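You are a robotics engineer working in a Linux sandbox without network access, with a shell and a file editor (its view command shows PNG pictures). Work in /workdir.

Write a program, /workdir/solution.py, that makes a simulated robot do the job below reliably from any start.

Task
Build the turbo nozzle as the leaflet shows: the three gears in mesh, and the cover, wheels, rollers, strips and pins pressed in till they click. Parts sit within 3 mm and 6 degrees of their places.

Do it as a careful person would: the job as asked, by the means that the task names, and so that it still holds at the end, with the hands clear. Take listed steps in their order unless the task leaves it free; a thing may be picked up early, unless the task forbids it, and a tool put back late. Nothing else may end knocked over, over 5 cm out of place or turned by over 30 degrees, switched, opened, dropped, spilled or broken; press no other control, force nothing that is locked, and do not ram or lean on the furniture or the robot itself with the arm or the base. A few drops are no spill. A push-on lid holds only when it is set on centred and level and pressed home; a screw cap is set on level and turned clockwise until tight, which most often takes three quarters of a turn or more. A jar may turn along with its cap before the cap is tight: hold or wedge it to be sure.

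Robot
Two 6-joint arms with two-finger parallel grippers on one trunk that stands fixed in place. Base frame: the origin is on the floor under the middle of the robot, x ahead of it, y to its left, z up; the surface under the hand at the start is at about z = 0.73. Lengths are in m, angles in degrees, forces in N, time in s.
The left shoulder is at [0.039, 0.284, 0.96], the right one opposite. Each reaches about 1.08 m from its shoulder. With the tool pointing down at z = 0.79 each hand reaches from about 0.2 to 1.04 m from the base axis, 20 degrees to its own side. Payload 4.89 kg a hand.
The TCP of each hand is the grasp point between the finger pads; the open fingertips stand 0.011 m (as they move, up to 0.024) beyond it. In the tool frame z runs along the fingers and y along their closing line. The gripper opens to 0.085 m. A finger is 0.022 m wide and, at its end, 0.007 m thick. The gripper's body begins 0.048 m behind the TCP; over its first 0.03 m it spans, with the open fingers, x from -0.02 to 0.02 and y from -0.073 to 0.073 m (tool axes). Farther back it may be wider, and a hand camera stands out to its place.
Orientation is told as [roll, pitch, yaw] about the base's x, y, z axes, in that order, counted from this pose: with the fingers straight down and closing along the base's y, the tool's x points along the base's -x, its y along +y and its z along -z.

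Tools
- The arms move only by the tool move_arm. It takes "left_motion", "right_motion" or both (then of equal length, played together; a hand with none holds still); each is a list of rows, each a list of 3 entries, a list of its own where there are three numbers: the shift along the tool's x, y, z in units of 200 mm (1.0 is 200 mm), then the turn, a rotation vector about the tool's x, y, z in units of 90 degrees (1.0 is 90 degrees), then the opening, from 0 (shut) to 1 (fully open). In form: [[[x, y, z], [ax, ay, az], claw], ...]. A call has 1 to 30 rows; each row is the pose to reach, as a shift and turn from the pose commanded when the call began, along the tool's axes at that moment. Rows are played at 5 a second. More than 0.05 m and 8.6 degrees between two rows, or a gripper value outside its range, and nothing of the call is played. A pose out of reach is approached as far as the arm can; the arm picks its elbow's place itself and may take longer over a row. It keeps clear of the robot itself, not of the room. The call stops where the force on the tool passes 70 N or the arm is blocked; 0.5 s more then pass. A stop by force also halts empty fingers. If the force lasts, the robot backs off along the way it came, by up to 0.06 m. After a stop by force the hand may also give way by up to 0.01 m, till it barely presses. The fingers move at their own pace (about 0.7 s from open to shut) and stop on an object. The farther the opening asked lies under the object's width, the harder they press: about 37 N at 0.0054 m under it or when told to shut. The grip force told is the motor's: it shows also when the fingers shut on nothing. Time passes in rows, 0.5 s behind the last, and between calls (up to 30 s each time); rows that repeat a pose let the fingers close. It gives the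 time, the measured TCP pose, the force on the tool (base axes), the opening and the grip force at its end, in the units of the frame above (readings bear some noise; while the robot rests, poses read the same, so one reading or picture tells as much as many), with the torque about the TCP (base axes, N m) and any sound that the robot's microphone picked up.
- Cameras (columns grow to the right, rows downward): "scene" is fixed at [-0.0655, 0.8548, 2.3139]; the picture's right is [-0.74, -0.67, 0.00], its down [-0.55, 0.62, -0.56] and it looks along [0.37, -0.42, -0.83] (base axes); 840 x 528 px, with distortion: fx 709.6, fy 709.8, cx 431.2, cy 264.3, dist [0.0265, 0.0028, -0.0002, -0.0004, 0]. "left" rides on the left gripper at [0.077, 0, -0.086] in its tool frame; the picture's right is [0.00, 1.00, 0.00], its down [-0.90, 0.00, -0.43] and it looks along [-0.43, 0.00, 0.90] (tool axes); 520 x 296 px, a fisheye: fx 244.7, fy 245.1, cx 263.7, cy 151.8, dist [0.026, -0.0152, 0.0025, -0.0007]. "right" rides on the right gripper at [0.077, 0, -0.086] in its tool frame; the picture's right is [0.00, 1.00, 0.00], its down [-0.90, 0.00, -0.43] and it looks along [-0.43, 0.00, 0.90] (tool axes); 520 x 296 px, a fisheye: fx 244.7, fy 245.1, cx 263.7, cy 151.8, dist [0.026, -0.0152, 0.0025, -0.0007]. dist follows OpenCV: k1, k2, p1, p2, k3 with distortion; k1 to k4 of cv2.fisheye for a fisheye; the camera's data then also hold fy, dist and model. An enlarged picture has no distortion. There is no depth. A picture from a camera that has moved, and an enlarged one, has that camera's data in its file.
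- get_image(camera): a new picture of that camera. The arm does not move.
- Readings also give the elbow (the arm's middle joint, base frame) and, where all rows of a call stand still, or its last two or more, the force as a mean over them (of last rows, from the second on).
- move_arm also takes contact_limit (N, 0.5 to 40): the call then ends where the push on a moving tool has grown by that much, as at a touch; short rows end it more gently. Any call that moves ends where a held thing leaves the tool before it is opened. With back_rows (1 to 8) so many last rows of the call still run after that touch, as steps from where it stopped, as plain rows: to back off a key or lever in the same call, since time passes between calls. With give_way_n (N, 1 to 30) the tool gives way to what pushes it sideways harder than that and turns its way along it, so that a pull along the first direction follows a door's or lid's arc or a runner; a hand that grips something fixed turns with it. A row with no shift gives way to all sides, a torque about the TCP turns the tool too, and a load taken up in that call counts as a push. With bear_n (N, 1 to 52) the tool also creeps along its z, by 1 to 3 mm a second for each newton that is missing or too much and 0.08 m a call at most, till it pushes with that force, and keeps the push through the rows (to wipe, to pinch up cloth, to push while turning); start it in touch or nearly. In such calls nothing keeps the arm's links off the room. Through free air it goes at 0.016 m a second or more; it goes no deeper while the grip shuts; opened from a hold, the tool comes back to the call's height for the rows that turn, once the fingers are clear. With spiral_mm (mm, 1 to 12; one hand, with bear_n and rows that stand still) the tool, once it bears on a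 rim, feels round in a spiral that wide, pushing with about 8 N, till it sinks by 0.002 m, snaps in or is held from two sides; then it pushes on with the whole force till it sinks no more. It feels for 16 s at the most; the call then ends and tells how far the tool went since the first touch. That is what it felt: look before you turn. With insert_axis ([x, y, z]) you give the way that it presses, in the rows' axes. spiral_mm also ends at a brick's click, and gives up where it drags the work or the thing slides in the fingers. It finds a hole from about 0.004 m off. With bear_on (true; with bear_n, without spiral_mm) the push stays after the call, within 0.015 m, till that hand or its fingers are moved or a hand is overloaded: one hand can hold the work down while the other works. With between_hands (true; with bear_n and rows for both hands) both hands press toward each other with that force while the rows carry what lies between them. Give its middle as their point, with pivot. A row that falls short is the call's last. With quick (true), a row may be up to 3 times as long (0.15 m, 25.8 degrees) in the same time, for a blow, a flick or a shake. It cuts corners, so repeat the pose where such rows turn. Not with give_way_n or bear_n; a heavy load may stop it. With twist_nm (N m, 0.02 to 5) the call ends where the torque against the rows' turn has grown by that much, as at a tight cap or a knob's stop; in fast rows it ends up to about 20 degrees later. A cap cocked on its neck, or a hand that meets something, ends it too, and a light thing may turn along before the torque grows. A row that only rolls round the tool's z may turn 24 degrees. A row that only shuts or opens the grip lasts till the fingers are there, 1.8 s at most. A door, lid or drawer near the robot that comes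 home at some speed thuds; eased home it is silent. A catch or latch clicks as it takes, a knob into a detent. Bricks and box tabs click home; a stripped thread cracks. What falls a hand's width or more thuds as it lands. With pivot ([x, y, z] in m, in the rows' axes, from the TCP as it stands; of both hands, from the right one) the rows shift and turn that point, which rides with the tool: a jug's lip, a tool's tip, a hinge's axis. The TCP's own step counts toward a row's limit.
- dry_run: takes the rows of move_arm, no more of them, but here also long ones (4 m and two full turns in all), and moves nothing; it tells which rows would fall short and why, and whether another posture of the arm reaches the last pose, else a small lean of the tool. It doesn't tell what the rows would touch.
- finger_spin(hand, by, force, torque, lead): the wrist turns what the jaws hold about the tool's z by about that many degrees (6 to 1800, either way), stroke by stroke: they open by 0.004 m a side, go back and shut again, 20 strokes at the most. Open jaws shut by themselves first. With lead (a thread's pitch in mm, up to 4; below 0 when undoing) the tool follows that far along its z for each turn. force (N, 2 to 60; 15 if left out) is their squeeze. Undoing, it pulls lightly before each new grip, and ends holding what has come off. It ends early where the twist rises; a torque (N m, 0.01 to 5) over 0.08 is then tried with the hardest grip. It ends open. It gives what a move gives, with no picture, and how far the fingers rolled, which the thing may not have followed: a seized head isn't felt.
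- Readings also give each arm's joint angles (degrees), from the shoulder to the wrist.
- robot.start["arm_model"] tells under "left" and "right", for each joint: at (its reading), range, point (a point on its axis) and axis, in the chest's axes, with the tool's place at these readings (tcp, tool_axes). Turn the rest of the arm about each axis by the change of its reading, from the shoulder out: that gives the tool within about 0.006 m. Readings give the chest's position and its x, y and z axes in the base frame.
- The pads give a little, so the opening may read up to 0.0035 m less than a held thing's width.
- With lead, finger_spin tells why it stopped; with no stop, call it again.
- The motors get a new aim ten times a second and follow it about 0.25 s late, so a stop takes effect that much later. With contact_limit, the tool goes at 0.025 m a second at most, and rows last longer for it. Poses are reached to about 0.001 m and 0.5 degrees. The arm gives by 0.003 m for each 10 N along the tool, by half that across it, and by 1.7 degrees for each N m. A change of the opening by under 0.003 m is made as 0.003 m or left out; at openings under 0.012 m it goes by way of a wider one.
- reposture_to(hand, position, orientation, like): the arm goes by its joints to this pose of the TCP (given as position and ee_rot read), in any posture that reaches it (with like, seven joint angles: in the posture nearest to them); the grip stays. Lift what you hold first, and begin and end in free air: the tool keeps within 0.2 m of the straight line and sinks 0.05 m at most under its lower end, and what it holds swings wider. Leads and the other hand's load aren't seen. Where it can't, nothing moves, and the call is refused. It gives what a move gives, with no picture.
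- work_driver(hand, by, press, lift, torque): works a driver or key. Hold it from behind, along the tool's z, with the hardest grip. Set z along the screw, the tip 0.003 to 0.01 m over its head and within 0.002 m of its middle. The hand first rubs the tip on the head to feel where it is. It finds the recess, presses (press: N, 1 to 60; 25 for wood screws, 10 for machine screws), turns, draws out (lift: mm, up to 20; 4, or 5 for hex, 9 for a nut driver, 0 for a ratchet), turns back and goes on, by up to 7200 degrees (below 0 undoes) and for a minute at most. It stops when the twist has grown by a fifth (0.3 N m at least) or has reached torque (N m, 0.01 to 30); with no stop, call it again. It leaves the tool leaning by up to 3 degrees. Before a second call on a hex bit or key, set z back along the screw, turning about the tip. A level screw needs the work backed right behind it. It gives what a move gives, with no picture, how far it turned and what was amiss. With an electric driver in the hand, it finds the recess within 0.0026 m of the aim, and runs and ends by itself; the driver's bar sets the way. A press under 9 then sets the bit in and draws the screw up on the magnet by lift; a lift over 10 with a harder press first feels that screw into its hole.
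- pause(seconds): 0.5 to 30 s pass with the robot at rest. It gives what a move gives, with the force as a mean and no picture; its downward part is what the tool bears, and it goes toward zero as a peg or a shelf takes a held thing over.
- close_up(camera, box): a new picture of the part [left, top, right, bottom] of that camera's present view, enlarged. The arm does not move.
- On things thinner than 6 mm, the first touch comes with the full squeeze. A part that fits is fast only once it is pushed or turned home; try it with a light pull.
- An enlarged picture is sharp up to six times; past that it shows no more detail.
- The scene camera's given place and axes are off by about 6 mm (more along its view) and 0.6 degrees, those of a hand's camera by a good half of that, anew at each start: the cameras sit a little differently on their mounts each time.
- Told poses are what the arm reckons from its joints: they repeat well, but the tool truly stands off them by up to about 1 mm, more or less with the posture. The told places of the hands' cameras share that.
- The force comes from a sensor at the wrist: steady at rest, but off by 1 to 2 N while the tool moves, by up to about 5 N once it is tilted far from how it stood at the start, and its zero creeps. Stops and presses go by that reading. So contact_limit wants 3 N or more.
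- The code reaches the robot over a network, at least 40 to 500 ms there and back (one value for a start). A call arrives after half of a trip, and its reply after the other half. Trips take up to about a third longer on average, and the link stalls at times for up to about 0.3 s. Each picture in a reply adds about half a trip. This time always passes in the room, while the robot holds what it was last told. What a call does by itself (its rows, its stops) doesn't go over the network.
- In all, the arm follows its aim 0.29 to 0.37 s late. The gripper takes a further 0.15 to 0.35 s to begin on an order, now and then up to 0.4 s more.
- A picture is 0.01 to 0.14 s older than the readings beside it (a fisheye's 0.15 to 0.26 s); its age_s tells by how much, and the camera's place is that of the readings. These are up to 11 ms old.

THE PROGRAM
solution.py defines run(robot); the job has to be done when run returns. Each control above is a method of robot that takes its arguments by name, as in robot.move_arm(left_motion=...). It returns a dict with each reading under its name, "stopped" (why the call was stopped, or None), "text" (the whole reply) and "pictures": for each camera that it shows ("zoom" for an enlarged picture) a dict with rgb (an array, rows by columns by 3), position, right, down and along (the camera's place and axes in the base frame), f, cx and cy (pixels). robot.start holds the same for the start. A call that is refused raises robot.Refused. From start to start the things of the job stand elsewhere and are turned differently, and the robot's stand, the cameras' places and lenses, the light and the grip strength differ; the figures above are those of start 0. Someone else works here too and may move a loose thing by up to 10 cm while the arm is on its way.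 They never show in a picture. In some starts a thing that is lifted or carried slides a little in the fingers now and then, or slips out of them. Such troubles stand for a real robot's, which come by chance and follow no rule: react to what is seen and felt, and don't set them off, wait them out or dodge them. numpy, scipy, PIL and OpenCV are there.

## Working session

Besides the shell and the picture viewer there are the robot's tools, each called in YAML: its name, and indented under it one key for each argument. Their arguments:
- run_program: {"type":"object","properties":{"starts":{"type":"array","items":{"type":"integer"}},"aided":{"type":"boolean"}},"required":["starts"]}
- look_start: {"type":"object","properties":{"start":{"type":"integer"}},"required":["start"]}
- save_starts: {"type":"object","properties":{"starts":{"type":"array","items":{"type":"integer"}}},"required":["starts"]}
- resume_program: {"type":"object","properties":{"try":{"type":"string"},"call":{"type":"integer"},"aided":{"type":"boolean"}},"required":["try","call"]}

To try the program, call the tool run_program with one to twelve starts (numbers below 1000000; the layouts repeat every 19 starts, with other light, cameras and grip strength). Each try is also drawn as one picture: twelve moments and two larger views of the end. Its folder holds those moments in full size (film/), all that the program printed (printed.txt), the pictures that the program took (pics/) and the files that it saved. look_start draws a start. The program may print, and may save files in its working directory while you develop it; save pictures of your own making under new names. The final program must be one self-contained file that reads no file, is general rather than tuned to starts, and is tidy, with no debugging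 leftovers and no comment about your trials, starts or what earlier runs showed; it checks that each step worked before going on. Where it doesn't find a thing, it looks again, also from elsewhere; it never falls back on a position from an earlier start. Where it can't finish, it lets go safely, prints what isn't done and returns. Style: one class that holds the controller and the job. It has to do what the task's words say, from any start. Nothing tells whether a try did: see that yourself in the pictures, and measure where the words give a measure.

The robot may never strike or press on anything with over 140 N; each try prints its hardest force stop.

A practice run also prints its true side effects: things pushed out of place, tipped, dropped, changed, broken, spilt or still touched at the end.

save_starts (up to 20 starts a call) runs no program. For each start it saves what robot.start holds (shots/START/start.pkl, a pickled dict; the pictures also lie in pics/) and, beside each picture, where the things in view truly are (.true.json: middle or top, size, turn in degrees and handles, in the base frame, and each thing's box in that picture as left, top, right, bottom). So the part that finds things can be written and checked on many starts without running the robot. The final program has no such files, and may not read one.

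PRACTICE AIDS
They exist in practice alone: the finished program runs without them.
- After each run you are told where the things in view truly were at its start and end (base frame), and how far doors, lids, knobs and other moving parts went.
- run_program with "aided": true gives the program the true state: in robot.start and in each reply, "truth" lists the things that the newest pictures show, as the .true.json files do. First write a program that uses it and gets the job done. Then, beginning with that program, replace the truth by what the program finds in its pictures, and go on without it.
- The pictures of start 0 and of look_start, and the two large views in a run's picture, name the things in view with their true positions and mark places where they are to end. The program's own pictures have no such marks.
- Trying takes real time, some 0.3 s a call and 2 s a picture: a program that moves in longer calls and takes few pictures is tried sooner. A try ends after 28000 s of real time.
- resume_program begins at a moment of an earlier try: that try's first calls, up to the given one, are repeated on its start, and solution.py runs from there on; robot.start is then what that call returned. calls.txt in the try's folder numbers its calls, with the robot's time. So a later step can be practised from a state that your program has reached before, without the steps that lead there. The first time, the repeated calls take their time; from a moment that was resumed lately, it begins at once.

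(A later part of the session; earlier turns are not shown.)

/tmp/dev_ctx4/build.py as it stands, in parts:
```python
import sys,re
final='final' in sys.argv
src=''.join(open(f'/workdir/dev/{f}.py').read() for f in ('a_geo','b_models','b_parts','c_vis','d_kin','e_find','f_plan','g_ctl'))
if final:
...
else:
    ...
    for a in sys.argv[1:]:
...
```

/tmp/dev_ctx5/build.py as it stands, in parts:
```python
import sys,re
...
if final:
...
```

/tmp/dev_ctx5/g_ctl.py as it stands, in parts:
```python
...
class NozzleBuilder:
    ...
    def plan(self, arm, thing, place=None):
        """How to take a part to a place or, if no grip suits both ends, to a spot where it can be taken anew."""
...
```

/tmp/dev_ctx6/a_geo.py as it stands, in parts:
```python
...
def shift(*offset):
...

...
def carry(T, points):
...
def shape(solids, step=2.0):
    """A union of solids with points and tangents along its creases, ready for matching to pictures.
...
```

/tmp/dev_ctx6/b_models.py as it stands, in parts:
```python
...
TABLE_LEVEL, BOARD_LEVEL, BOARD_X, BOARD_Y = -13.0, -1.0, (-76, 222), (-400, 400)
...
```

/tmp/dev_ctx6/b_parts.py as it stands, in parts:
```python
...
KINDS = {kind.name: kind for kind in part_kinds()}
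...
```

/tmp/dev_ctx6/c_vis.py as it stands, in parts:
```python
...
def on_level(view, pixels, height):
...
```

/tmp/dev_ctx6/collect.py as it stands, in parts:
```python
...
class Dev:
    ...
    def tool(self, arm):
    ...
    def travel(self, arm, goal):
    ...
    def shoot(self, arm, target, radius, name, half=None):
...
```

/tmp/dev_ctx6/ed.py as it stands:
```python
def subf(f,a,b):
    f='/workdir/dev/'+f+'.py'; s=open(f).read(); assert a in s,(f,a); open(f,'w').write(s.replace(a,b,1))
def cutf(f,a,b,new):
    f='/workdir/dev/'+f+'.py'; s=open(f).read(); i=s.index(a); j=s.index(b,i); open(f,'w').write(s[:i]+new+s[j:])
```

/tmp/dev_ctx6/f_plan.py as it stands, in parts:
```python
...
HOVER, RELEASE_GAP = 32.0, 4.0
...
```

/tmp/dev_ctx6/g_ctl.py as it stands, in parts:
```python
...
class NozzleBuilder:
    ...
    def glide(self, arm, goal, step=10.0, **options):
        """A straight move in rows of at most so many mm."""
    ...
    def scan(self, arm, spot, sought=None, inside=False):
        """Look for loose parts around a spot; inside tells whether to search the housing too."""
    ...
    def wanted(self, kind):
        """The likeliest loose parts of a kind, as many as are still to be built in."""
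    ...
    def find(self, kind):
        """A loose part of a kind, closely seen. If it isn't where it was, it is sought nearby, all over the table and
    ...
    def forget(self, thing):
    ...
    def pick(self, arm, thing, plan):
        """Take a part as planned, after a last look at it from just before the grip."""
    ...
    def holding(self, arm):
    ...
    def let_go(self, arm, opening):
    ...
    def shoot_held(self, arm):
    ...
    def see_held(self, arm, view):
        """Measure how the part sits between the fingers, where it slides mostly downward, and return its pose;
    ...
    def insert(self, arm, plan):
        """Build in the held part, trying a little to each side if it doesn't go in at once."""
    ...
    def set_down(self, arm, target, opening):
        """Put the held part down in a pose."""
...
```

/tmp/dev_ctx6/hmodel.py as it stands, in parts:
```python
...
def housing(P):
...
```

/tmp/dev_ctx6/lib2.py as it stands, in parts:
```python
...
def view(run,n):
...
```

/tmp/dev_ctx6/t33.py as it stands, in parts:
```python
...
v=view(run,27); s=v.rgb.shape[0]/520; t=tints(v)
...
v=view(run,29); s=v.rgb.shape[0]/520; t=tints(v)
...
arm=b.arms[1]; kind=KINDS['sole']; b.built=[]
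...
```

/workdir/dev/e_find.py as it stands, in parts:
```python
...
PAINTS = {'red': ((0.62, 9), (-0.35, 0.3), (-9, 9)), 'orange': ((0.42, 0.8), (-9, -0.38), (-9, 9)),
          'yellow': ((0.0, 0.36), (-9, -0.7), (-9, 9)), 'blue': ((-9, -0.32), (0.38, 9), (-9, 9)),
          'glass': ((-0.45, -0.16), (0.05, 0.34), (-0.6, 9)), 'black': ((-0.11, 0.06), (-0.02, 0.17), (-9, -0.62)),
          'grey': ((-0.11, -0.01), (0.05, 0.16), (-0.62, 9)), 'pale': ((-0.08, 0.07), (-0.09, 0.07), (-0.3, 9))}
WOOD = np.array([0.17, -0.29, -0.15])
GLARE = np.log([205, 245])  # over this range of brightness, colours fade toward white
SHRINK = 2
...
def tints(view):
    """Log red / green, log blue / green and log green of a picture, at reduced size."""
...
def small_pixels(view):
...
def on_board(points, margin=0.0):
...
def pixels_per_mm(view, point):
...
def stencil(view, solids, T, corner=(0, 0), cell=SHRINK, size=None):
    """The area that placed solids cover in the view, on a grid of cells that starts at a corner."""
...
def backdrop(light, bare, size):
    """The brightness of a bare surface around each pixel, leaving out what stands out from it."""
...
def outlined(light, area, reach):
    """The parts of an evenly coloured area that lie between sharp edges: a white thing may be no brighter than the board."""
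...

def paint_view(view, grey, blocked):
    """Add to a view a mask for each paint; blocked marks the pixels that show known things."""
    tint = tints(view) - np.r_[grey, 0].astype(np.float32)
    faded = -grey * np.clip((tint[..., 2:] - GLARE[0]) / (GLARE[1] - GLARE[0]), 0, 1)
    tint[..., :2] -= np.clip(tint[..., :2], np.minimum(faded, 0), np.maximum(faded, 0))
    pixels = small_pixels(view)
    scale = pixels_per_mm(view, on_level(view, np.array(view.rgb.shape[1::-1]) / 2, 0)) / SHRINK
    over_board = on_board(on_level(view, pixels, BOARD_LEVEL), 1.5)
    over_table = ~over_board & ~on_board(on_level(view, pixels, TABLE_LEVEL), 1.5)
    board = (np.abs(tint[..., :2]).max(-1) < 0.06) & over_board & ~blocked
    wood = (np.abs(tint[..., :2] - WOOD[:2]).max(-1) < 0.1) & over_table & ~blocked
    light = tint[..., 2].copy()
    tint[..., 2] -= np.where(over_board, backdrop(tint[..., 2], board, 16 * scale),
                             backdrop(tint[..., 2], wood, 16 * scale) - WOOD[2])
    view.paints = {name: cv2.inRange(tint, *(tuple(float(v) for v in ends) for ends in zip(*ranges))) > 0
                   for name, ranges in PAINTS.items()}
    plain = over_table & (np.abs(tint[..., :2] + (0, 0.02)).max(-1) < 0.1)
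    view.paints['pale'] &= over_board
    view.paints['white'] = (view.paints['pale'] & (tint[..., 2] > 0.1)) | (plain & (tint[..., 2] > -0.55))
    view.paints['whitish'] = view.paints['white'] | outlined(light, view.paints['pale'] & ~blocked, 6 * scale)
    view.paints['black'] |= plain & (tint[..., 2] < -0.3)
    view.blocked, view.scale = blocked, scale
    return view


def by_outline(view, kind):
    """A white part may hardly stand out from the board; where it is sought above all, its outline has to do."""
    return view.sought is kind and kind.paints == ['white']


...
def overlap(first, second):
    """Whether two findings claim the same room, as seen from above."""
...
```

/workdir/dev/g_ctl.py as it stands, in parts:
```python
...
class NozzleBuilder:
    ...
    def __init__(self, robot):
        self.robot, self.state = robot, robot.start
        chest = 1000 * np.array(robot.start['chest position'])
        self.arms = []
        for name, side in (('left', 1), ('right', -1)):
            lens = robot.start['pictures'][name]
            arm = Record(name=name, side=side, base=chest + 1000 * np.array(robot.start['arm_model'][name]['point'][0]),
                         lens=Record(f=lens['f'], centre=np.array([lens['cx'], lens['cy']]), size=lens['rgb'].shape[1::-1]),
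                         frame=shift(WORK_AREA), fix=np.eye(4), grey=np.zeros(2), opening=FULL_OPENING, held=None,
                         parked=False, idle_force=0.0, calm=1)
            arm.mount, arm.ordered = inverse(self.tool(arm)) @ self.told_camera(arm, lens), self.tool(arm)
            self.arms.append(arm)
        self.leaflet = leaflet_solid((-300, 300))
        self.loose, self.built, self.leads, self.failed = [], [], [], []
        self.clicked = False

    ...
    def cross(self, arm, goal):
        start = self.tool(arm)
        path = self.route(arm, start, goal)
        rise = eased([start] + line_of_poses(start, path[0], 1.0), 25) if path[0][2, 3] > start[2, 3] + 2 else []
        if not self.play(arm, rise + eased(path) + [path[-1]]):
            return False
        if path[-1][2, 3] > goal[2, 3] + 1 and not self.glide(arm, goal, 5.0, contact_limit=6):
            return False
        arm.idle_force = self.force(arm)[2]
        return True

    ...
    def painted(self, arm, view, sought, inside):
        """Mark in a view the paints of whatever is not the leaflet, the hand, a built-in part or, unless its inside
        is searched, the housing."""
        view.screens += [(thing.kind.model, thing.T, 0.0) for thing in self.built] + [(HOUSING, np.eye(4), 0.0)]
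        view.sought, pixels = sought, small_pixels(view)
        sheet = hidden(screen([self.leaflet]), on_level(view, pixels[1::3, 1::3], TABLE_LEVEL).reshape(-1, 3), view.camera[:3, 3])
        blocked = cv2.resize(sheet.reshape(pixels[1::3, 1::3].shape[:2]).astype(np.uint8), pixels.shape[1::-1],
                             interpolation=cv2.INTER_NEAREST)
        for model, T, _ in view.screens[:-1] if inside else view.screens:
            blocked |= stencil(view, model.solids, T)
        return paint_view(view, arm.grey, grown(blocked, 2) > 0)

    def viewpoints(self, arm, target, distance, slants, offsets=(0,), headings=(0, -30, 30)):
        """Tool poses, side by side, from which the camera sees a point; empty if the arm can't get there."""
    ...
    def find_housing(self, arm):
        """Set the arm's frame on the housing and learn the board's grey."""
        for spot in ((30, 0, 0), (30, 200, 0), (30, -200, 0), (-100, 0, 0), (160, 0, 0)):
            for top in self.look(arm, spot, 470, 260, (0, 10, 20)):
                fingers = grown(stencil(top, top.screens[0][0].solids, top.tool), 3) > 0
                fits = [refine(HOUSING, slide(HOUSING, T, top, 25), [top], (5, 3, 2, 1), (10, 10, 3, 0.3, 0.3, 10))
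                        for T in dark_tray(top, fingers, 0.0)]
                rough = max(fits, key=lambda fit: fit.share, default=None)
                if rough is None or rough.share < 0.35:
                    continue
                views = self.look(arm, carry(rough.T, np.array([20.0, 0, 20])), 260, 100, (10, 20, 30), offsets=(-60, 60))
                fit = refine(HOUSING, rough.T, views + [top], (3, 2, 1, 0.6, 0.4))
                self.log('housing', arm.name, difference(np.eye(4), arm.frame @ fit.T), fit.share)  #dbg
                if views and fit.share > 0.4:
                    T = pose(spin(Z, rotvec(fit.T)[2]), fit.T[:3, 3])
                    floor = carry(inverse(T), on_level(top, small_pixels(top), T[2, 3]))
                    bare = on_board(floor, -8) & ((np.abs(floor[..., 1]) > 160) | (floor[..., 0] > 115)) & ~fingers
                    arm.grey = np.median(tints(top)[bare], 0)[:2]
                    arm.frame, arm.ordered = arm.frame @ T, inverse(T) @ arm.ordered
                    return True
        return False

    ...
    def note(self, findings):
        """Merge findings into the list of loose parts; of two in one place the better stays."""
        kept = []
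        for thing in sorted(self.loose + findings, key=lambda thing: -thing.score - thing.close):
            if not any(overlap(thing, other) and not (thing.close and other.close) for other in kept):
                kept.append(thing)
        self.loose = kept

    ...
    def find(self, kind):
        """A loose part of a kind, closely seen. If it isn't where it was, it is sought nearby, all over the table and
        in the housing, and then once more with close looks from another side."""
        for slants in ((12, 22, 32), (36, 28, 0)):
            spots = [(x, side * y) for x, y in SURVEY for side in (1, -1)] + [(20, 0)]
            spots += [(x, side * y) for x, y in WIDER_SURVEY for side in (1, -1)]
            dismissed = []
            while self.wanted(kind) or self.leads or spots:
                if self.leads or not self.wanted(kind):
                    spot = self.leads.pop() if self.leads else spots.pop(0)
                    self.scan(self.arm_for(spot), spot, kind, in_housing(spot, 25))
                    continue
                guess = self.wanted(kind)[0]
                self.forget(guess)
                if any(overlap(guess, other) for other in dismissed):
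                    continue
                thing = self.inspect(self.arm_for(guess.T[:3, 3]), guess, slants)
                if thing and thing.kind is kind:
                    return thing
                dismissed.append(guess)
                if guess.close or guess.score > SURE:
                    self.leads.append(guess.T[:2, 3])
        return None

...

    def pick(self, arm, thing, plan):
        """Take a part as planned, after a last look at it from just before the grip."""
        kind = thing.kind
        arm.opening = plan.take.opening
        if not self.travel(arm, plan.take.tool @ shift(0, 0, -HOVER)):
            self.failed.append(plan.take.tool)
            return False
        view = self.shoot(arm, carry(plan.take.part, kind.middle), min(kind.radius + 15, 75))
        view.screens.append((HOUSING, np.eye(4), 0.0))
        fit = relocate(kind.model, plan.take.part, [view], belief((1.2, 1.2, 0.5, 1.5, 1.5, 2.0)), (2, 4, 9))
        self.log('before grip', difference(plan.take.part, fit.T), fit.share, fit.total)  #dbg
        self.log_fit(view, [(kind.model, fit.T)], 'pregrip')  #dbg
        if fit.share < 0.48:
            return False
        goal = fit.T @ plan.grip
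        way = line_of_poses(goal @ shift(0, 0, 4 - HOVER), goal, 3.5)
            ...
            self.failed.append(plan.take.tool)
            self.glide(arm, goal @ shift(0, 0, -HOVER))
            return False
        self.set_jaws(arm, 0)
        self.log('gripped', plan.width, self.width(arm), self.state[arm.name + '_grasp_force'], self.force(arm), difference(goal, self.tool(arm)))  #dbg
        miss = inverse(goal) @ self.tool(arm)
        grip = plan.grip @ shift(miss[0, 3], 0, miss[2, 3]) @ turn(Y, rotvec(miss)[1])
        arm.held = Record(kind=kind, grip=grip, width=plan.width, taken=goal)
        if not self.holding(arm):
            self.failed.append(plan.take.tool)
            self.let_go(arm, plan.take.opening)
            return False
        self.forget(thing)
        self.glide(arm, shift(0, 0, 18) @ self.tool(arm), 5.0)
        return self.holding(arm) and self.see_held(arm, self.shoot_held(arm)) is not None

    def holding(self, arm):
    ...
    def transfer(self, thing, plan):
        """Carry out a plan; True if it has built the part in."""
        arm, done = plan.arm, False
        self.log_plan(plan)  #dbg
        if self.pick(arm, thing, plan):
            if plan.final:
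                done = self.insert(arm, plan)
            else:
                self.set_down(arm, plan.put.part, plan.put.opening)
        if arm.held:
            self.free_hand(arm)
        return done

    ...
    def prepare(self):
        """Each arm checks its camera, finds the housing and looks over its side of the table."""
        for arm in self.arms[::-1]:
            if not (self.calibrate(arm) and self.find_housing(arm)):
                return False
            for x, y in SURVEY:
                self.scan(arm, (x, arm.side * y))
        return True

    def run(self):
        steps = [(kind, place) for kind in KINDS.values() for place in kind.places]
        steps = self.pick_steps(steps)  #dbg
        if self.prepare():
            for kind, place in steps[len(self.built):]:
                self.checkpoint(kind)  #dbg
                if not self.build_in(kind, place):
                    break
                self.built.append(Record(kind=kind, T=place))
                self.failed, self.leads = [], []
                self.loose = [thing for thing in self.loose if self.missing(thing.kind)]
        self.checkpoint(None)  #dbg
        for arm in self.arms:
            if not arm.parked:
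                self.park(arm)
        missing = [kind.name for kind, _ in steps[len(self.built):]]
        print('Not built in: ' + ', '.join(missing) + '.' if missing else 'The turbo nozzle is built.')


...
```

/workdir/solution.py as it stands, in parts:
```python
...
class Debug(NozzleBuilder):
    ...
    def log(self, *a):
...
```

View /workdir/pics/m.png

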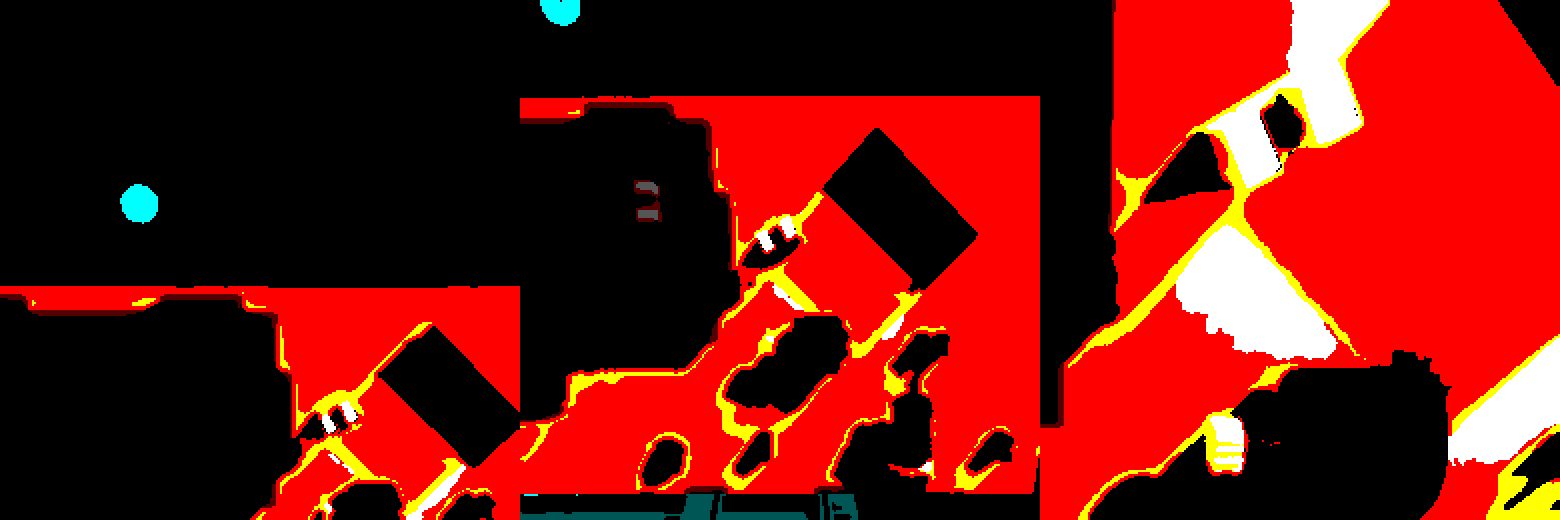

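```bash
cd /workdir; cat > /tmp/e.py <<'E'
exec(open('/workdir/dev/ed.py').read())
F='e_find'; G='g_ctl'
cutf(F,"def paint_view(","def by_outline(",'''def paint_view(view, grey, blocked):
    """Add to a view a mask for each paint; blocked marks the pixels that show known things."""
    hue, light = np.split(tints(view) - np.r_[grey, 0], [2], -1)
    fade = -grey * np.clip((light - GLARE[0]) / (GLARE[1] - GLARE[0]), 0, 1)
    hues = [hue - np.clip(hue, np.minimum(fade, 0), np.maximum(fade, 0)), hue]
    light, pixels = light[..., 0].astype(np.float32), small_pixels(view)
    scale = pixels_per_mm(view, on_level(view, np.array(view.rgb.shape[1::-1]) / 2, 0)) / SHRINK
    over_board = on_board(on_level(view, pixels, BOARD_LEVEL), 1.5)
    over_table = ~over_board & ~on_board(on_level(view, pixels, TABLE_LEVEL), 1.5)
    board = (np.abs(hues[0]).max(-1) < 0.06) & over_board & ~blocked
    wood = (np.abs(hue - WOOD[:2]).max(-1) < 0.1) & over_table & ~blocked
    level = light - np.where(over_board, backdrop(light, board, 16 * scale), backdrop(light, wood, 16 * scale) - WOOD[2])
    view.paints = {name: np.any([cv2.inRange(np.dstack([hue, level]), *np.array(ranges, float).T) for hue in hues], 0)
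                   for name, ranges in PAINTS.items()}
    plain = over_table & (np.abs(hues[0] + (0, 0.02)).max(-1) < 0.1)
    view.paints['pale'] &= over_board
    view.paints['white'] = (view.paints['pale'] & (level > 0.1)) | (plain & (level > -0.55))
    view.paints['whitish'] = view.paints['white'] | outlined(light, view.paints['pale'] & ~blocked, 6 * scale)
    view.paints['black'] |= plain & (level < -0.3)
    view.blocked, view.scale = blocked, scale
    return view


''')
subf(G,"""                    arm.grey = np.median(tints(top)[bare], 0)[:2]
""","""                    board = tints(top)[bare]
                    arm.grey = np.median(board[board[:, 2] <= max(GLARE.mean(), np.percentile(board[:, 2], 15))], 0)[:2]
""")
subf(G,"""        \"\"\"Merge findings into the list of loose parts; of two in one place the better stays.\"\"\"
        kept = []
        for thing in sorted(self.loose + findings, key=lambda thing: -thing.score - thing.close):
            if not any(overlap(thing, other) and not (thing.close and other.close) for other in kept):
""","""        \"\"\"Merge findings into the list of loose parts. Of two in one place the better stays, but a long part isn't
        given up for a small one.\"\"\"
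        kept = []
        for thing in sorted(self.loose + findings, key=lambda thing: -thing.score - thing.close):
            rivals = [other for other in kept if other.kind.radius > 0.4 * thing.kind.radius]
            if not any(overlap(thing, other) and not (thing.close and other.close) for other in rivals):
""")
subf(G,"""        for model, T, _ in view.screens[:-1] if inside else view.screens:
            blocked |= stencil(view, model.solids, T)
""","""        for model, T, _ in view.screens[:-1] if inside else view.screens:
            blocked |= stencil(view, model.solids, T)
        for sole in self.wanted(KINDS['sole']) if by_outline(view, sought) else []:
            blocked |= stencil(view, sole.kind.model.solids, sole.T)
""")
subf(F,"    return view.sought is kind and kind.paints == ['white']","    return kind is not None and view.sought is kind and kind.paints == ['white']")
subf(G,"""        \"\"\"Mark in a view the paints of whatever is not the leaflet, the hand, a built-in part or, unless its inside
        is searched, the housing.\"\"\"""","""        \"\"\"Mark in a view the paints of whatever is not the leaflet, the hand, a built-in part or, unless its inside
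        is searched, the housing. Where a white part is sought, the sole with its white rails is left out too.\"\"\"""")
subf(G,"self.loose, self.built, self.leads, self.failed = [], [], [], []","self.loose, self.built, self.leads, self.failed, self.missed = [], [], [], [], []")
subf(G,"self.failed, self.leads = [], []\n","self.failed, self.missed, self.leads = [], [], []\n")
subf(G,"""        \"\"\"A loose part of a kind, closely seen. If it isn't where it was, it is sought nearby, all over the table and
        in the housing, and then once more with close looks from another side.\"\"\"
        for slants in ((12, 22, 32), (36, 28, 0)):
""","""        \"\"\"A loose part of a kind, closely seen. If it isn't where it was, it is sought nearby, all over the table and
        in the housing, and then once more with close looks from another side. What the fingers have missed twice may
        be no such part, and is left for that second round.\"\"\"
        doubted = [thing for thing in self.missed if sum(overlap(thing, other) for other in self.missed) > 1]
        for slants, dismissed in (((12, 22, 32), doubted), ((36, 28, 0), [])):
""")
subf(G,"""            dismissed = []
            while self.wanted(kind)""","""            while self.wanted(kind)""")
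cutf(G,"        if not self.travel(arm, plan.take.tool @ shift(0, 0, -HOVER)):","        view = self.shoot(arm, carry(plan.take.part","""        if not self.travel(arm, plan.take.tool @ shift(0, 0, -HOVER)):
            return False
""")
subf(G,"""> 1.5:
            self.failed.append(plan.take.tool)
            self.glide""","""> 1.5:
            self.glide""")
subf(G,"""        if not self.holding(arm):
            self.failed.append(plan.take.tool)
            self.let_go(arm, plan.take.opening)
            return False
        self.forget(thing)
        self.glide(arm, shift(0, 0, 18) @ self.tool(arm), 5.0)
        return self.holding(arm) and self.see_held(arm, self.shoot_held(arm)) is not None
""","""        if not self.holding(arm):
            self.let_go(arm, plan.take.opening)
        return arm.held is not None

    def lift(self, arm):
        self.glide(arm, shift(0, 0, 18) @ self.tool(arm), 5.0)
        return self.holding(arm) and self.see_held(arm, self.shoot_held(arm)) is not None
""")
subf(G,'''    def pick(self, arm, thing, plan):
        """Take a part as planned, after a last look at it from just before the grip."""
        kind = thing.kind
''','''    def grip(self, arm, kind, plan):
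        """Shut the fingers on a part as planned, after a last look at it from just before the grip."""
''')
subf(G,"""        if self.pick(arm, thing, plan):
            if plan.final:
                done = self.insert(arm, plan)
            else:
                self.set_down(arm, plan.put.part, plan.put.opening)
""","""        if not self.grip(arm, thing.kind, plan):
            self.failed.append(plan.take.tool)
            self.missed.append(thing)
            return False
        self.forget(thing)
        if self.lift(arm):
            if plan.final:
                done = self.insert(arm, plan)
            else:
                self.set_down(arm, plan.put.part, plan.put.opening)
""")
subf(G,"""                self.scan(arm, (x, arm.side * y))
        return True
""","""                self.scan(arm, (x, arm.side * y))
        return all(self.wanted(kind) or self.find(kind) for kind in KINDS.values() if kind.radius > 50)
""")
subf(G,'''        """Each arm checks its camera, finds the housing and looks over its side of the table."""''','''        """Each arm checks its camera, finds the housing and looks over its side of the table. The large parts, which
        the hands have to keep clear of, must be known from the outset."""''')
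E
python3 /tmp/e.py; export OMP_NUM_THREADS=1 OPENBLAS_NUM_THREADS=1; python3 dev/t32.py | grep true; python3 dev/t33.py | tail -6; python3 -c "
exec(open('/workdir/dev/lib2.py').read())
print({k:round(v.radius) for k,v in KINDS.items()})"
```

```text
  true [ 22.22 186.65  16.13] 0.91 0.78 0.39
  true [ 21.91 185.75  16.1 ] 1.07 0.84 0.45
  true [ 21.48 185.77  15.07] 1.05 0.82 0.46
7 [('red', 652), ('orange', 39), ('yellow', 0), ('blue', 188), ('glass', 37), ('black', 6604), ('grey', 16186), ('pale', 22215), ('white', 14486), ('whitish', 15444)] 0.6776627013065067
7 [106.5 250.5] [ 179.75 -235.54   12.71] 1.00 0.87 0.47
  true [ 179.75 -235.53   12.72] 1.00 0.87 0.47
8 [('red', 496), ('orange', 1), ('yellow', 0), ('blue', 148), ('glass', 22), ('black', 907), ('grey', 2136), ('pale', 14700), ('white', 2775), ('whitish', 3136)] 0.6770527841459937
8 [480.5 112.5] [ 111.35 -247.77   11.55] -0.16 0.24 0.06
  true [ 179.82 -235.88   12.35] 1.02 0.85 0.60
{'bearing block': 22, 'idler gear': 20, 'turbine': 42, 'brush roll': 106, 'cover': 59, 'roller': 20, 'bristle strip': 39, 'wheel': 29, 'sole': 138, 'lock pin': 20}
```

save_starts:
  starts: [100,101,102,103,104,105,106,107,108,109,110,111,112,113,114,115,116,117,118,119]

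```text
shots/100: start.pkl, pics/000_scene.true.json, pics/000_right.true.json, pics/000_left.true.json
shots/101: start.pkl, pics/000_scene.true.json, pics/000_right.true.json, pics/000_left.true.json
shots/102: start.pkl, pics/000_scene.true.json, pics/000_right.true.json, pics/000_left.true.json
shots/103: start.pkl, pics/000_scene.true.json, pics/000_right.true.json, pics/000_left.true.json
shots/104: start.pkl, pics/000_scene.true.json, pics/000_right.true.json, pics/000_left.true.json
shots/105: start.pkl, pics/000_scene.true.json, pics/000_right.true.json, pics/000_left.true.json
shots/106: start.pkl, pics/000_scene.true.json, pics/000_right.true.json, pics/000_left.true.json
shots/107: start.pkl, pics/000_scene.true.json, pics/000_right.true.json, pics/000_left.true.json
shots/108: start.pkl, pics/000_scene.true.json, pics/000_right.true.json, pics/000_left.true.json
shots/109: start.pkl, pics/000_scene.true.json, pics/000_right.true.json, pics/000_left.true.json
shots/110: start.pkl, pics/000_scene.true.json, pics/000_right.true.json, pics/000_left.true.json
shots/111: start.pkl, pics/000_scene.true.json, pics/000_right.true.json, pics/000_left.true.json
shots/112: start.pkl, pics/000_scene.true.json, pics/000_right.true.json, pics/000_left.true.json
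shots/113: start.pkl, pics/000_scene.true.json, pics/000_right.true.json, pics/000_left.true.json
shots/114: start.pkl, pics/000_scene.true.json, pics/000_right.true.json, pics/000_left.true.json
shots/115: start.pkl, pics/000_scene.true.json, pics/000_right.true.json, pics/000_left.true.json
shots/116: start.pkl, pics/000_scene.true.json, pics/000_right.true.json, pics/000_left.true.json
shots/117: start.pkl, pics/000_scene.true.json, pics/000_right.true.json, pics/000_left.true.json
shots/118: start.pkl, pics/000_scene.true.json, pics/000_right.true.json, pics/000_left.true.json
shots/119: start.pkl, pics/000_scene.true.json, pics/000_right.true.json, pics/000_left.true.json
```

save_starts:
  starts: [120,121,122,123,124,125,126,127,128,129,130,131,132,133,134,135,136,137,138,139]

```text
shots/120: start.pkl, pics/000_scene.true.json, pics/000_right.true.json, pics/000_left.true.json
shots/121: start.pkl, pics/000_scene.true.json, pics/000_right.true.json, pics/000_left.true.json
shots/122: start.pkl, pics/000_scene.true.json, pics/000_right.true.json, pics/000_left.true.json
shots/123: start.pkl, pics/000_scene.true.json, pics/000_right.true.json, pics/000_left.true.json
shots/124: start.pkl, pics/000_scene.true.json, pics/000_right.true.json, pics/000_left.true.json
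shots/125: start.pkl, pics/000_scene.true.json, pics/000_right.true.json, pics/000_left.true.json
shots/126: start.pkl, pics/000_scene.true.json, pics/000_right.true.json, pics/000_left.true.json
shots/127: start.pkl, pics/000_scene.true.json, pics/000_right.true.json, pics/000_left.true.json
shots/128: start.pkl, pics/000_scene.true.json, pics/000_right.true.json, pics/000_left.true.json
shots/129: start.pkl, pics/000_scene.true.json, pics/000_right.true.json, pics/000_left.true.json
shots/130: start.pkl, pics/000_scene.true.json, pics/000_right.true.json, pics/000_left.true.json
shots/131: start.pkl, pics/000_scene.true.json, pics/000_right.true.json, pics/000_left.true.json
shots/132: start.pkl, pics/000_scene.true.json, pics/000_right.true.json, pics/000_left.true.json
shots/133: start.pkl, pics/000_scene.true.json, pics/000_right.true.json, pics/000_left.true.json
shots/134: start.pkl, pics/000_scene.true.json, pics/000_right.true.json, pics/000_left.true.json
shots/135: start.pkl, pics/000_scene.true.json, pics/000_right.true.json, pics/000_left.true.json
shots/136: start.pkl, pics/000_scene.true.json, pics/000_right.true.json, pics/000_left.true.json
shots/137: start.pkl, pics/000_scene.true.json, pics/000_right.true.json, pics/000_left.true.json
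shots/138: start.pkl, pics/000_scene.true.json, pics/000_right.true.json, pics/000_left.true.json
shots/139: start.pkl, pics/000_scene.true.json, pics/000_right.true.json, pics/000_left.true.json
```

save_starts:
  starts: [140,141,142,143,144,145,146,147,148,149,150,151,152,153,154,155,156,157,158,159]

```text
shots/140: start.pkl, pics/000_scene.true.json, pics/000_right.true.json, pics/000_left.true.json
shots/141: start.pkl, pics/000_scene.true.json, pics/000_right.true.json, pics/000_left.true.json
shots/142: start.pkl, pics/000_scene.true.json, pics/000_right.true.json, pics/000_left.true.json
shots/143: start.pkl, pics/000_scene.true.json, pics/000_right.true.json, pics/000_left.true.json
shots/144: start.pkl, pics/000_scene.true.json, pics/000_right.true.json, pics/000_left.true.json
shots/145: start.pkl, pics/000_scene.true.json, pics/000_right.true.json, pics/000_left.true.json
shots/146: start.pkl, pics/000_scene.true.json, pics/000_right.true.json, pics/000_left.true.json
shots/147: start.pkl, pics/000_scene.true.json, pics/000_right.true.json, pics/000_left.true.json
shots/148: start.pkl, pics/000_scene.true.json, pics/000_right.true.json, pics/000_left.true.json
shots/149: start.pkl, pics/000_scene.true.json, pics/000_right.true.json, pics/000_left.true.json
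shots/150: start.pkl, pics/000_scene.true.json, pics/000_right.true.json, pics/000_left.true.json
shots/151: start.pkl, pics/000_scene.true.json, pics/000_right.true.json, pics/000_left.true.json
shots/152: start.pkl, pics/000_scene.true.json, pics/000_right.true.json, pics/000_left.true.json
shots/153: start.pkl, pics/000_scene.true.json, pics/000_right.true.json, pics/000_left.true.json
shots/154: start.pkl, pics/000_scene.true.json, pics/000_right.true.json, pics/000_left.true.json
shots/155: start.pkl, pics/000_scene.true.json, pics/000_right.true.json, pics/000_left.true.json
shots/156: start.pkl, pics/000_scene.true.json, pics/000_right.true.json, pics/000_left.true.json
shots/157: start.pkl, pics/000_scene.true.json, pics/000_right.true.json, pics/000_left.true.json
shots/158: start.pkl, pics/000_scene.true.json, pics/000_right.true.json, pics/000_left.true.json
shots/159: start.pkl, pics/000_scene.true.json, pics/000_right.true.json, pics/000_left.true.json
```

save_starts:
  starts: [160,161,162,163,164,165,166,167,168,169,170,171,172,173,174,175,176,177,178,179]

```text
shots/160: start.pkl, pics/000_scene.true.json, pics/000_right.true.json, pics/000_left.true.json
shots/161: start.pkl, pics/000_scene.true.json, pics/000_right.true.json, pics/000_left.true.json
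shots/162: start.pkl, pics/000_scene.true.json, pics/000_right.true.json, pics/000_left.true.json
shots/163: start.pkl, pics/000_scene.true.json, pics/000_right.true.json, pics/000_left.true.json
shots/164: start.pkl, pics/000_scene.true.json, pics/000_right.true.json, pics/000_left.true.json
shots/165: start.pkl, pics/000_scene.true.json, pics/000_right.true.json, pics/000_left.true.json
shots/166: start.pkl, pics/000_scene.true.json, pics/000_right.true.json, pics/000_left.true.json
shots/167: start.pkl, pics/000_scene.true.json, pics/000_right.true.json, pics/000_left.true.json
shots/168: start.pkl, pics/000_scene.true.json, pics/000_right.true.json, pics/000_left.true.json
shots/169: start.pkl, pics/000_scene.true.json, pics/000_right.true.json, pics/000_left.true.json
shots/170: start.pkl, pics/000_scene.true.json, pics/000_right.true.json, pics/000_left.true.json
shots/171: start.pkl, pics/000_scene.true.json, pics/000_right.true.json, pics/000_left.true.json
shots/172: start.pkl, pics/000_scene.true.json, pics/000_right.true.json, pics/000_left.true.json
shots/173: start.pkl, pics/000_scene.true.json, pics/000_right.true.json, pics/000_left.true.json
shots/174: start.pkl, pics/000_scene.true.json, pics/000_right.true.json, pics/000_left.true.json
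shots/175: start.pkl, pics/000_scene.true.json, pics/000_right.true.json, pics/000_left.true.json
shots/176: start.pkl, pics/000_scene.true.json, pics/000_right.true.json, pics/000_left.true.json
shots/177: start.pkl, pics/000_scene.true.json, pics/000_right.true.json, pics/000_left.true.json
shots/178: start.pkl, pics/000_scene.true.json, pics/000_right.true.json, pics/000_left.true.json
shots/179: start.pkl, pics/000_scene.true.json, pics/000_right.true.json, pics/000_left.true.json
```

save_starts:
  starts: [180,181,182,183,184,185,186,187,188,189,190,191,192,193,194,195,196,197,198,199]

```text
shots/180: start.pkl, pics/000_scene.true.json, pics/000_right.true.json, pics/000_left.true.json
shots/181: start.pkl, pics/000_scene.true.json, pics/000_right.true.json, pics/000_left.true.json
shots/182: start.pkl, pics/000_scene.true.json, pics/000_right.true.json, pics/000_left.true.json
shots/183: start.pkl, pics/000_scene.true.json, pics/000_right.true.json, pics/000_left.true.json
shots/184: start.pkl, pics/000_scene.true.json, pics/000_right.true.json, pics/000_left.true.json
shots/185: start.pkl, pics/000_scene.true.json, pics/000_right.true.json, pics/000_left.true.json
shots/186: start.pkl, pics/000_scene.true.json, pics/000_right.true.json, pics/000_left.true.json
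shots/187: start.pkl, pics/000_scene.true.json, pics/000_right.true.json, pics/000_left.true.json
shots/188: start.pkl, pics/000_scene.true.json, pics/000_right.true.json, pics/000_left.true.json
shots/189: start.pkl, pics/000_scene.true.json, pics/000_right.true.json, pics/000_left.true.json
shots/190: start.pkl, pics/000_scene.true.json, pics/000_right.true.json, pics/000_left.true.json
shots/191: start.pkl, pics/000_scene.true.json, pics/000_right.true.json, pics/000_left.true.json
shots/192: start.pkl, pics/000_scene.true.json, pics/000_right.true.json, pics/000_left.true.json
shots/193: start.pkl, pics/000_scene.true.json, pics/000_right.true.json, pics/000_left.true.json
shots/194: start.pkl, pics/000_scene.true.json, pics/000_right.true.json, pics/000_left.true.json
shots/195: start.pkl, pics/000_scene.true.json, pics/000_right.true.json, pics/000_left.true.json
shots/196: start.pkl, pics/000_scene.true.json, pics/000_right.true.json, pics/000_left.true.json
shots/197: start.pkl, pics/000_scene.true.json, pics/000_right.true.json, pics/000_left.true.json
shots/198: start.pkl, pics/000_scene.true.json, pics/000_right.true.json, pics/000_left.true.json
shots/199: start.pkl, pics/000_scene.true.json, pics/000_right.true.json, pics/000_left.true.json
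```

```bash
cd /workdir; cat > /tmp/m.py <<'E'
import cv2,numpy as np
ims=[]
for s in range(100,200):
    pair=[]
    for c in ('left','right'):
        im=cv2.imread(f'shots/{s}/pics/000_{c}.png')
        pair.append(cv2.resize(im[0:230,110:410],(98,76),interpolation=cv2.INTER_AREA))
    im=np.hstack(pair); cv2.putText(im,str(s),(2,12),0,0.45,(0,255,0),1); ims.append(np.pad(im,((0,2),(0,2),(0,0))))
ims+=[0*ims[0]]*4
cv2.imwrite('pics/m.png',np.vstack([np.hstack(ims[i:i+8]) for i in range(0,104,8)]))
E
python3 /tmp/m.py
```

```text
(no output)
```

View /workdir/pics/m.png

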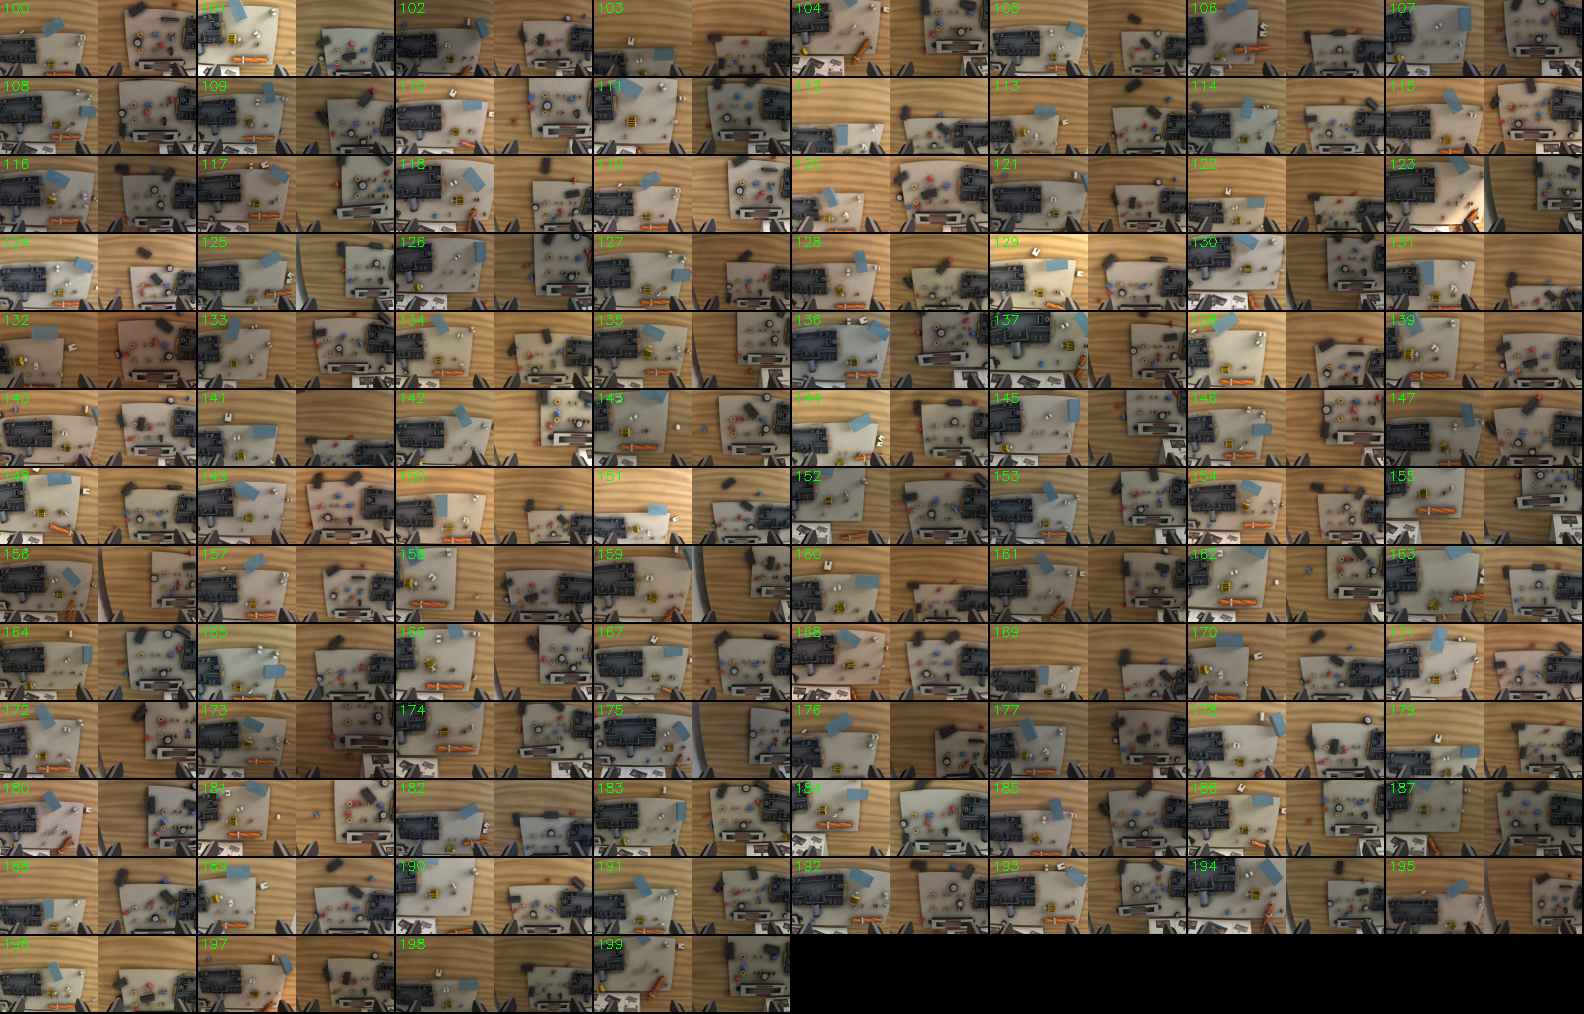

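```bash
cd /workdir; cat > /tmp/m.py <<'E'
import cv2,numpy as np
R=[]
for s in range(100,200):
    r=[s]
    for c in ('left','right'):
        im=cv2.imread(f'shots/{s}/pics/000_{c}.png')[0:210,110:410].astype(float)
        g=im[...,1]; b=im[g>np.percentile(g,80)]; m=np.median(b,0)
        hp=cv2.GaussianBlur(im,(0,0),0.5)-cv2.GaussianBlur(im,(0,0),1.5)
        r+=[m[1],np.log(m[2]/m[1]),np.log(m[0]/m[1]),(im.max(-1)>250).mean(),np.percentile(np.abs(hp[...,1]),30),np.percentile(np.abs(hp[...,1]),99)/m[1]]
    R.append(r)
R=np.array(R); np.set_printoptions(precision=2,suppress=True,linewidth=200)
for j,n in enumerate(['Lg','Lr','Lb','Lsat','Lnoise','Lsharp','Rg','Rr','Rb','Rsat','Rnoise','Rsharp']):
    o=np.argsort(R[:,j+1]); print(n,'low',[(int(R[i,0]),round(R[i,j+1],2)) for i in o[:4]],'high',[(int(R[i,0]),round(R[i,j+1],2)) for i in o[-5:]])
E
python3 /tmp/m.py | sed 's/np.float64//g'; grep -n "def grip\|def lift\|self.missed" dev/g_ctl.py; python3 dev/build.py; python3 -c "import ast;ast.parse(open('solution.py').read())"; tail -5 solution.py
```

```text
Lg low [(102, (99.0)), (147, (105.0)), (198, (105.0)), (161, (111.0))] high [(144, (183.0)), (138, (187.0)), (151, (201.0)), (101, (204.0)), (129, (209.0))]
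Lr low [(165, (-0.01)), (136, (0.0)), (137, (0.01)), (114, (0.03))] high [(113, (0.18)), (120, (0.19)), (198, (0.21)), (122, (0.21)), (103, (0.24))]
Lb low [(198, (-0.41)), (103, (-0.4)), (122, (-0.4)), (179, (-0.31))] high [(182, (-0.07)), (180, (-0.06)), (175, (-0.06)), (107, (-0.05)), (136, (-0.04))]
Lsat low [(100, (0.0)), (102, (0.0)), (103, (0.0)), (104, (0.0))] high [(138, (0.0)), (101, (0.01)), (151, (0.02)), (123, (0.04)), (129, (0.08))]
Lnoise low [(103, (0.29)), (170, (0.31)), (166, (0.33)), (172, (0.35))] high [(187, (0.8)), (101, (0.81)), (156, (0.81)), (174, (0.85)), (108, (0.87))]
Lsharp low [(112, (0.06)), (195, (0.07)), (120, (0.07)), (188, (0.07))] high [(137, (0.16)), (109, (0.17)), (186, (0.17)), (168, (0.17)), (152, (0.18))]
Rg low [(173, (87.0)), (176, (87.0)), (177, (91.0)), (132, (94.0))] high [(120, (157.0)), (184, (158.0)), (124, (159.0)), (129, (159.0)), (142, (167.0))]
Rr low [(184, (0.01)), (101, (0.01)), (125, (0.02)), (153, (0.02))] high [(131, (0.19)), (156, (0.2)), (160, (0.22)), (132, (0.26)), (103, (0.27))]
Rb low [(103, (-0.41)), (150, (-0.36)), (131, (-0.34)), (141, (-0.31))] high [(101, (-0.08)), (136, (-0.08)), (180, (-0.06)), (175, (-0.05)), (182, (-0.04))]
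Rsat low [(100, (0.0)), (101, (0.0)), (102, (0.0)), (103, (0.0))] high [(195, (0.0)), (198, (0.0)), (197, (0.0)), (199, (0.0)), (142, (0.0))]
Rnoise low [(167, (0.36)), (175, (0.36)), (180, (0.37)), (103, (0.37))] high [(110, (0.81)), (187, (0.83)), (153, (0.83)), (152, (0.85)), (111, (0.86))]
Rsharp low [(160, (0.07)), (103, (0.08)), (131, (0.08)), (170, (0.08))] high [(155, (0.18)), (172, (0.18)), (183, (0.19)), (135, (0.19)), (130, (0.2))]
30:        self.loose, self.built, self.leads, self.failed, self.missed = [], [], [], [], []
272:        doubted = [thing for thing in self.missed if sum(overlap(thing, other) for other in self.missed) > 1]
397:    def grip(self, arm, kind, plan):
423:    def lift(self, arm):
592:            self.missed.append(thing)
650:                self.failed, self.missed, self.leads = [], [], []
1953 lines
        cv2.putText(im, '%d %s' % (view.n, name), (3, 20), 0, 0.7, (0, 255, 255), 2)
        cv2.imwrite('v/%03d_%s.jpg' % (view.n, name), im); self.log('      picture', view.n, name) if False else None
    def log_plan(self, p):
        lean = lambda T: '%3.0f/%2.0f' % (np.degrees(np.arccos(min(1, -T[2, 2]))) * (1 if T[2, 0] >= -1e-3 else -1), np.degrees(np.arcsin(abs(T[2, 1]))))
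        self.log('plan', 'NONE' if p is None else '%s %s c%.1f w%.0f %s>%s open %.0f %.0f to %s tip %s' % (p.arm.name, 'final' if p.final else 'VIA', p.cost, p.width, lean(p.take.tool), lean(p.put.tool), p.take.opening, p.put.opening, p.put.part[:3, 3], carry(p.grip, Z * fingertip(p.width))), 'pic', self.n)
```

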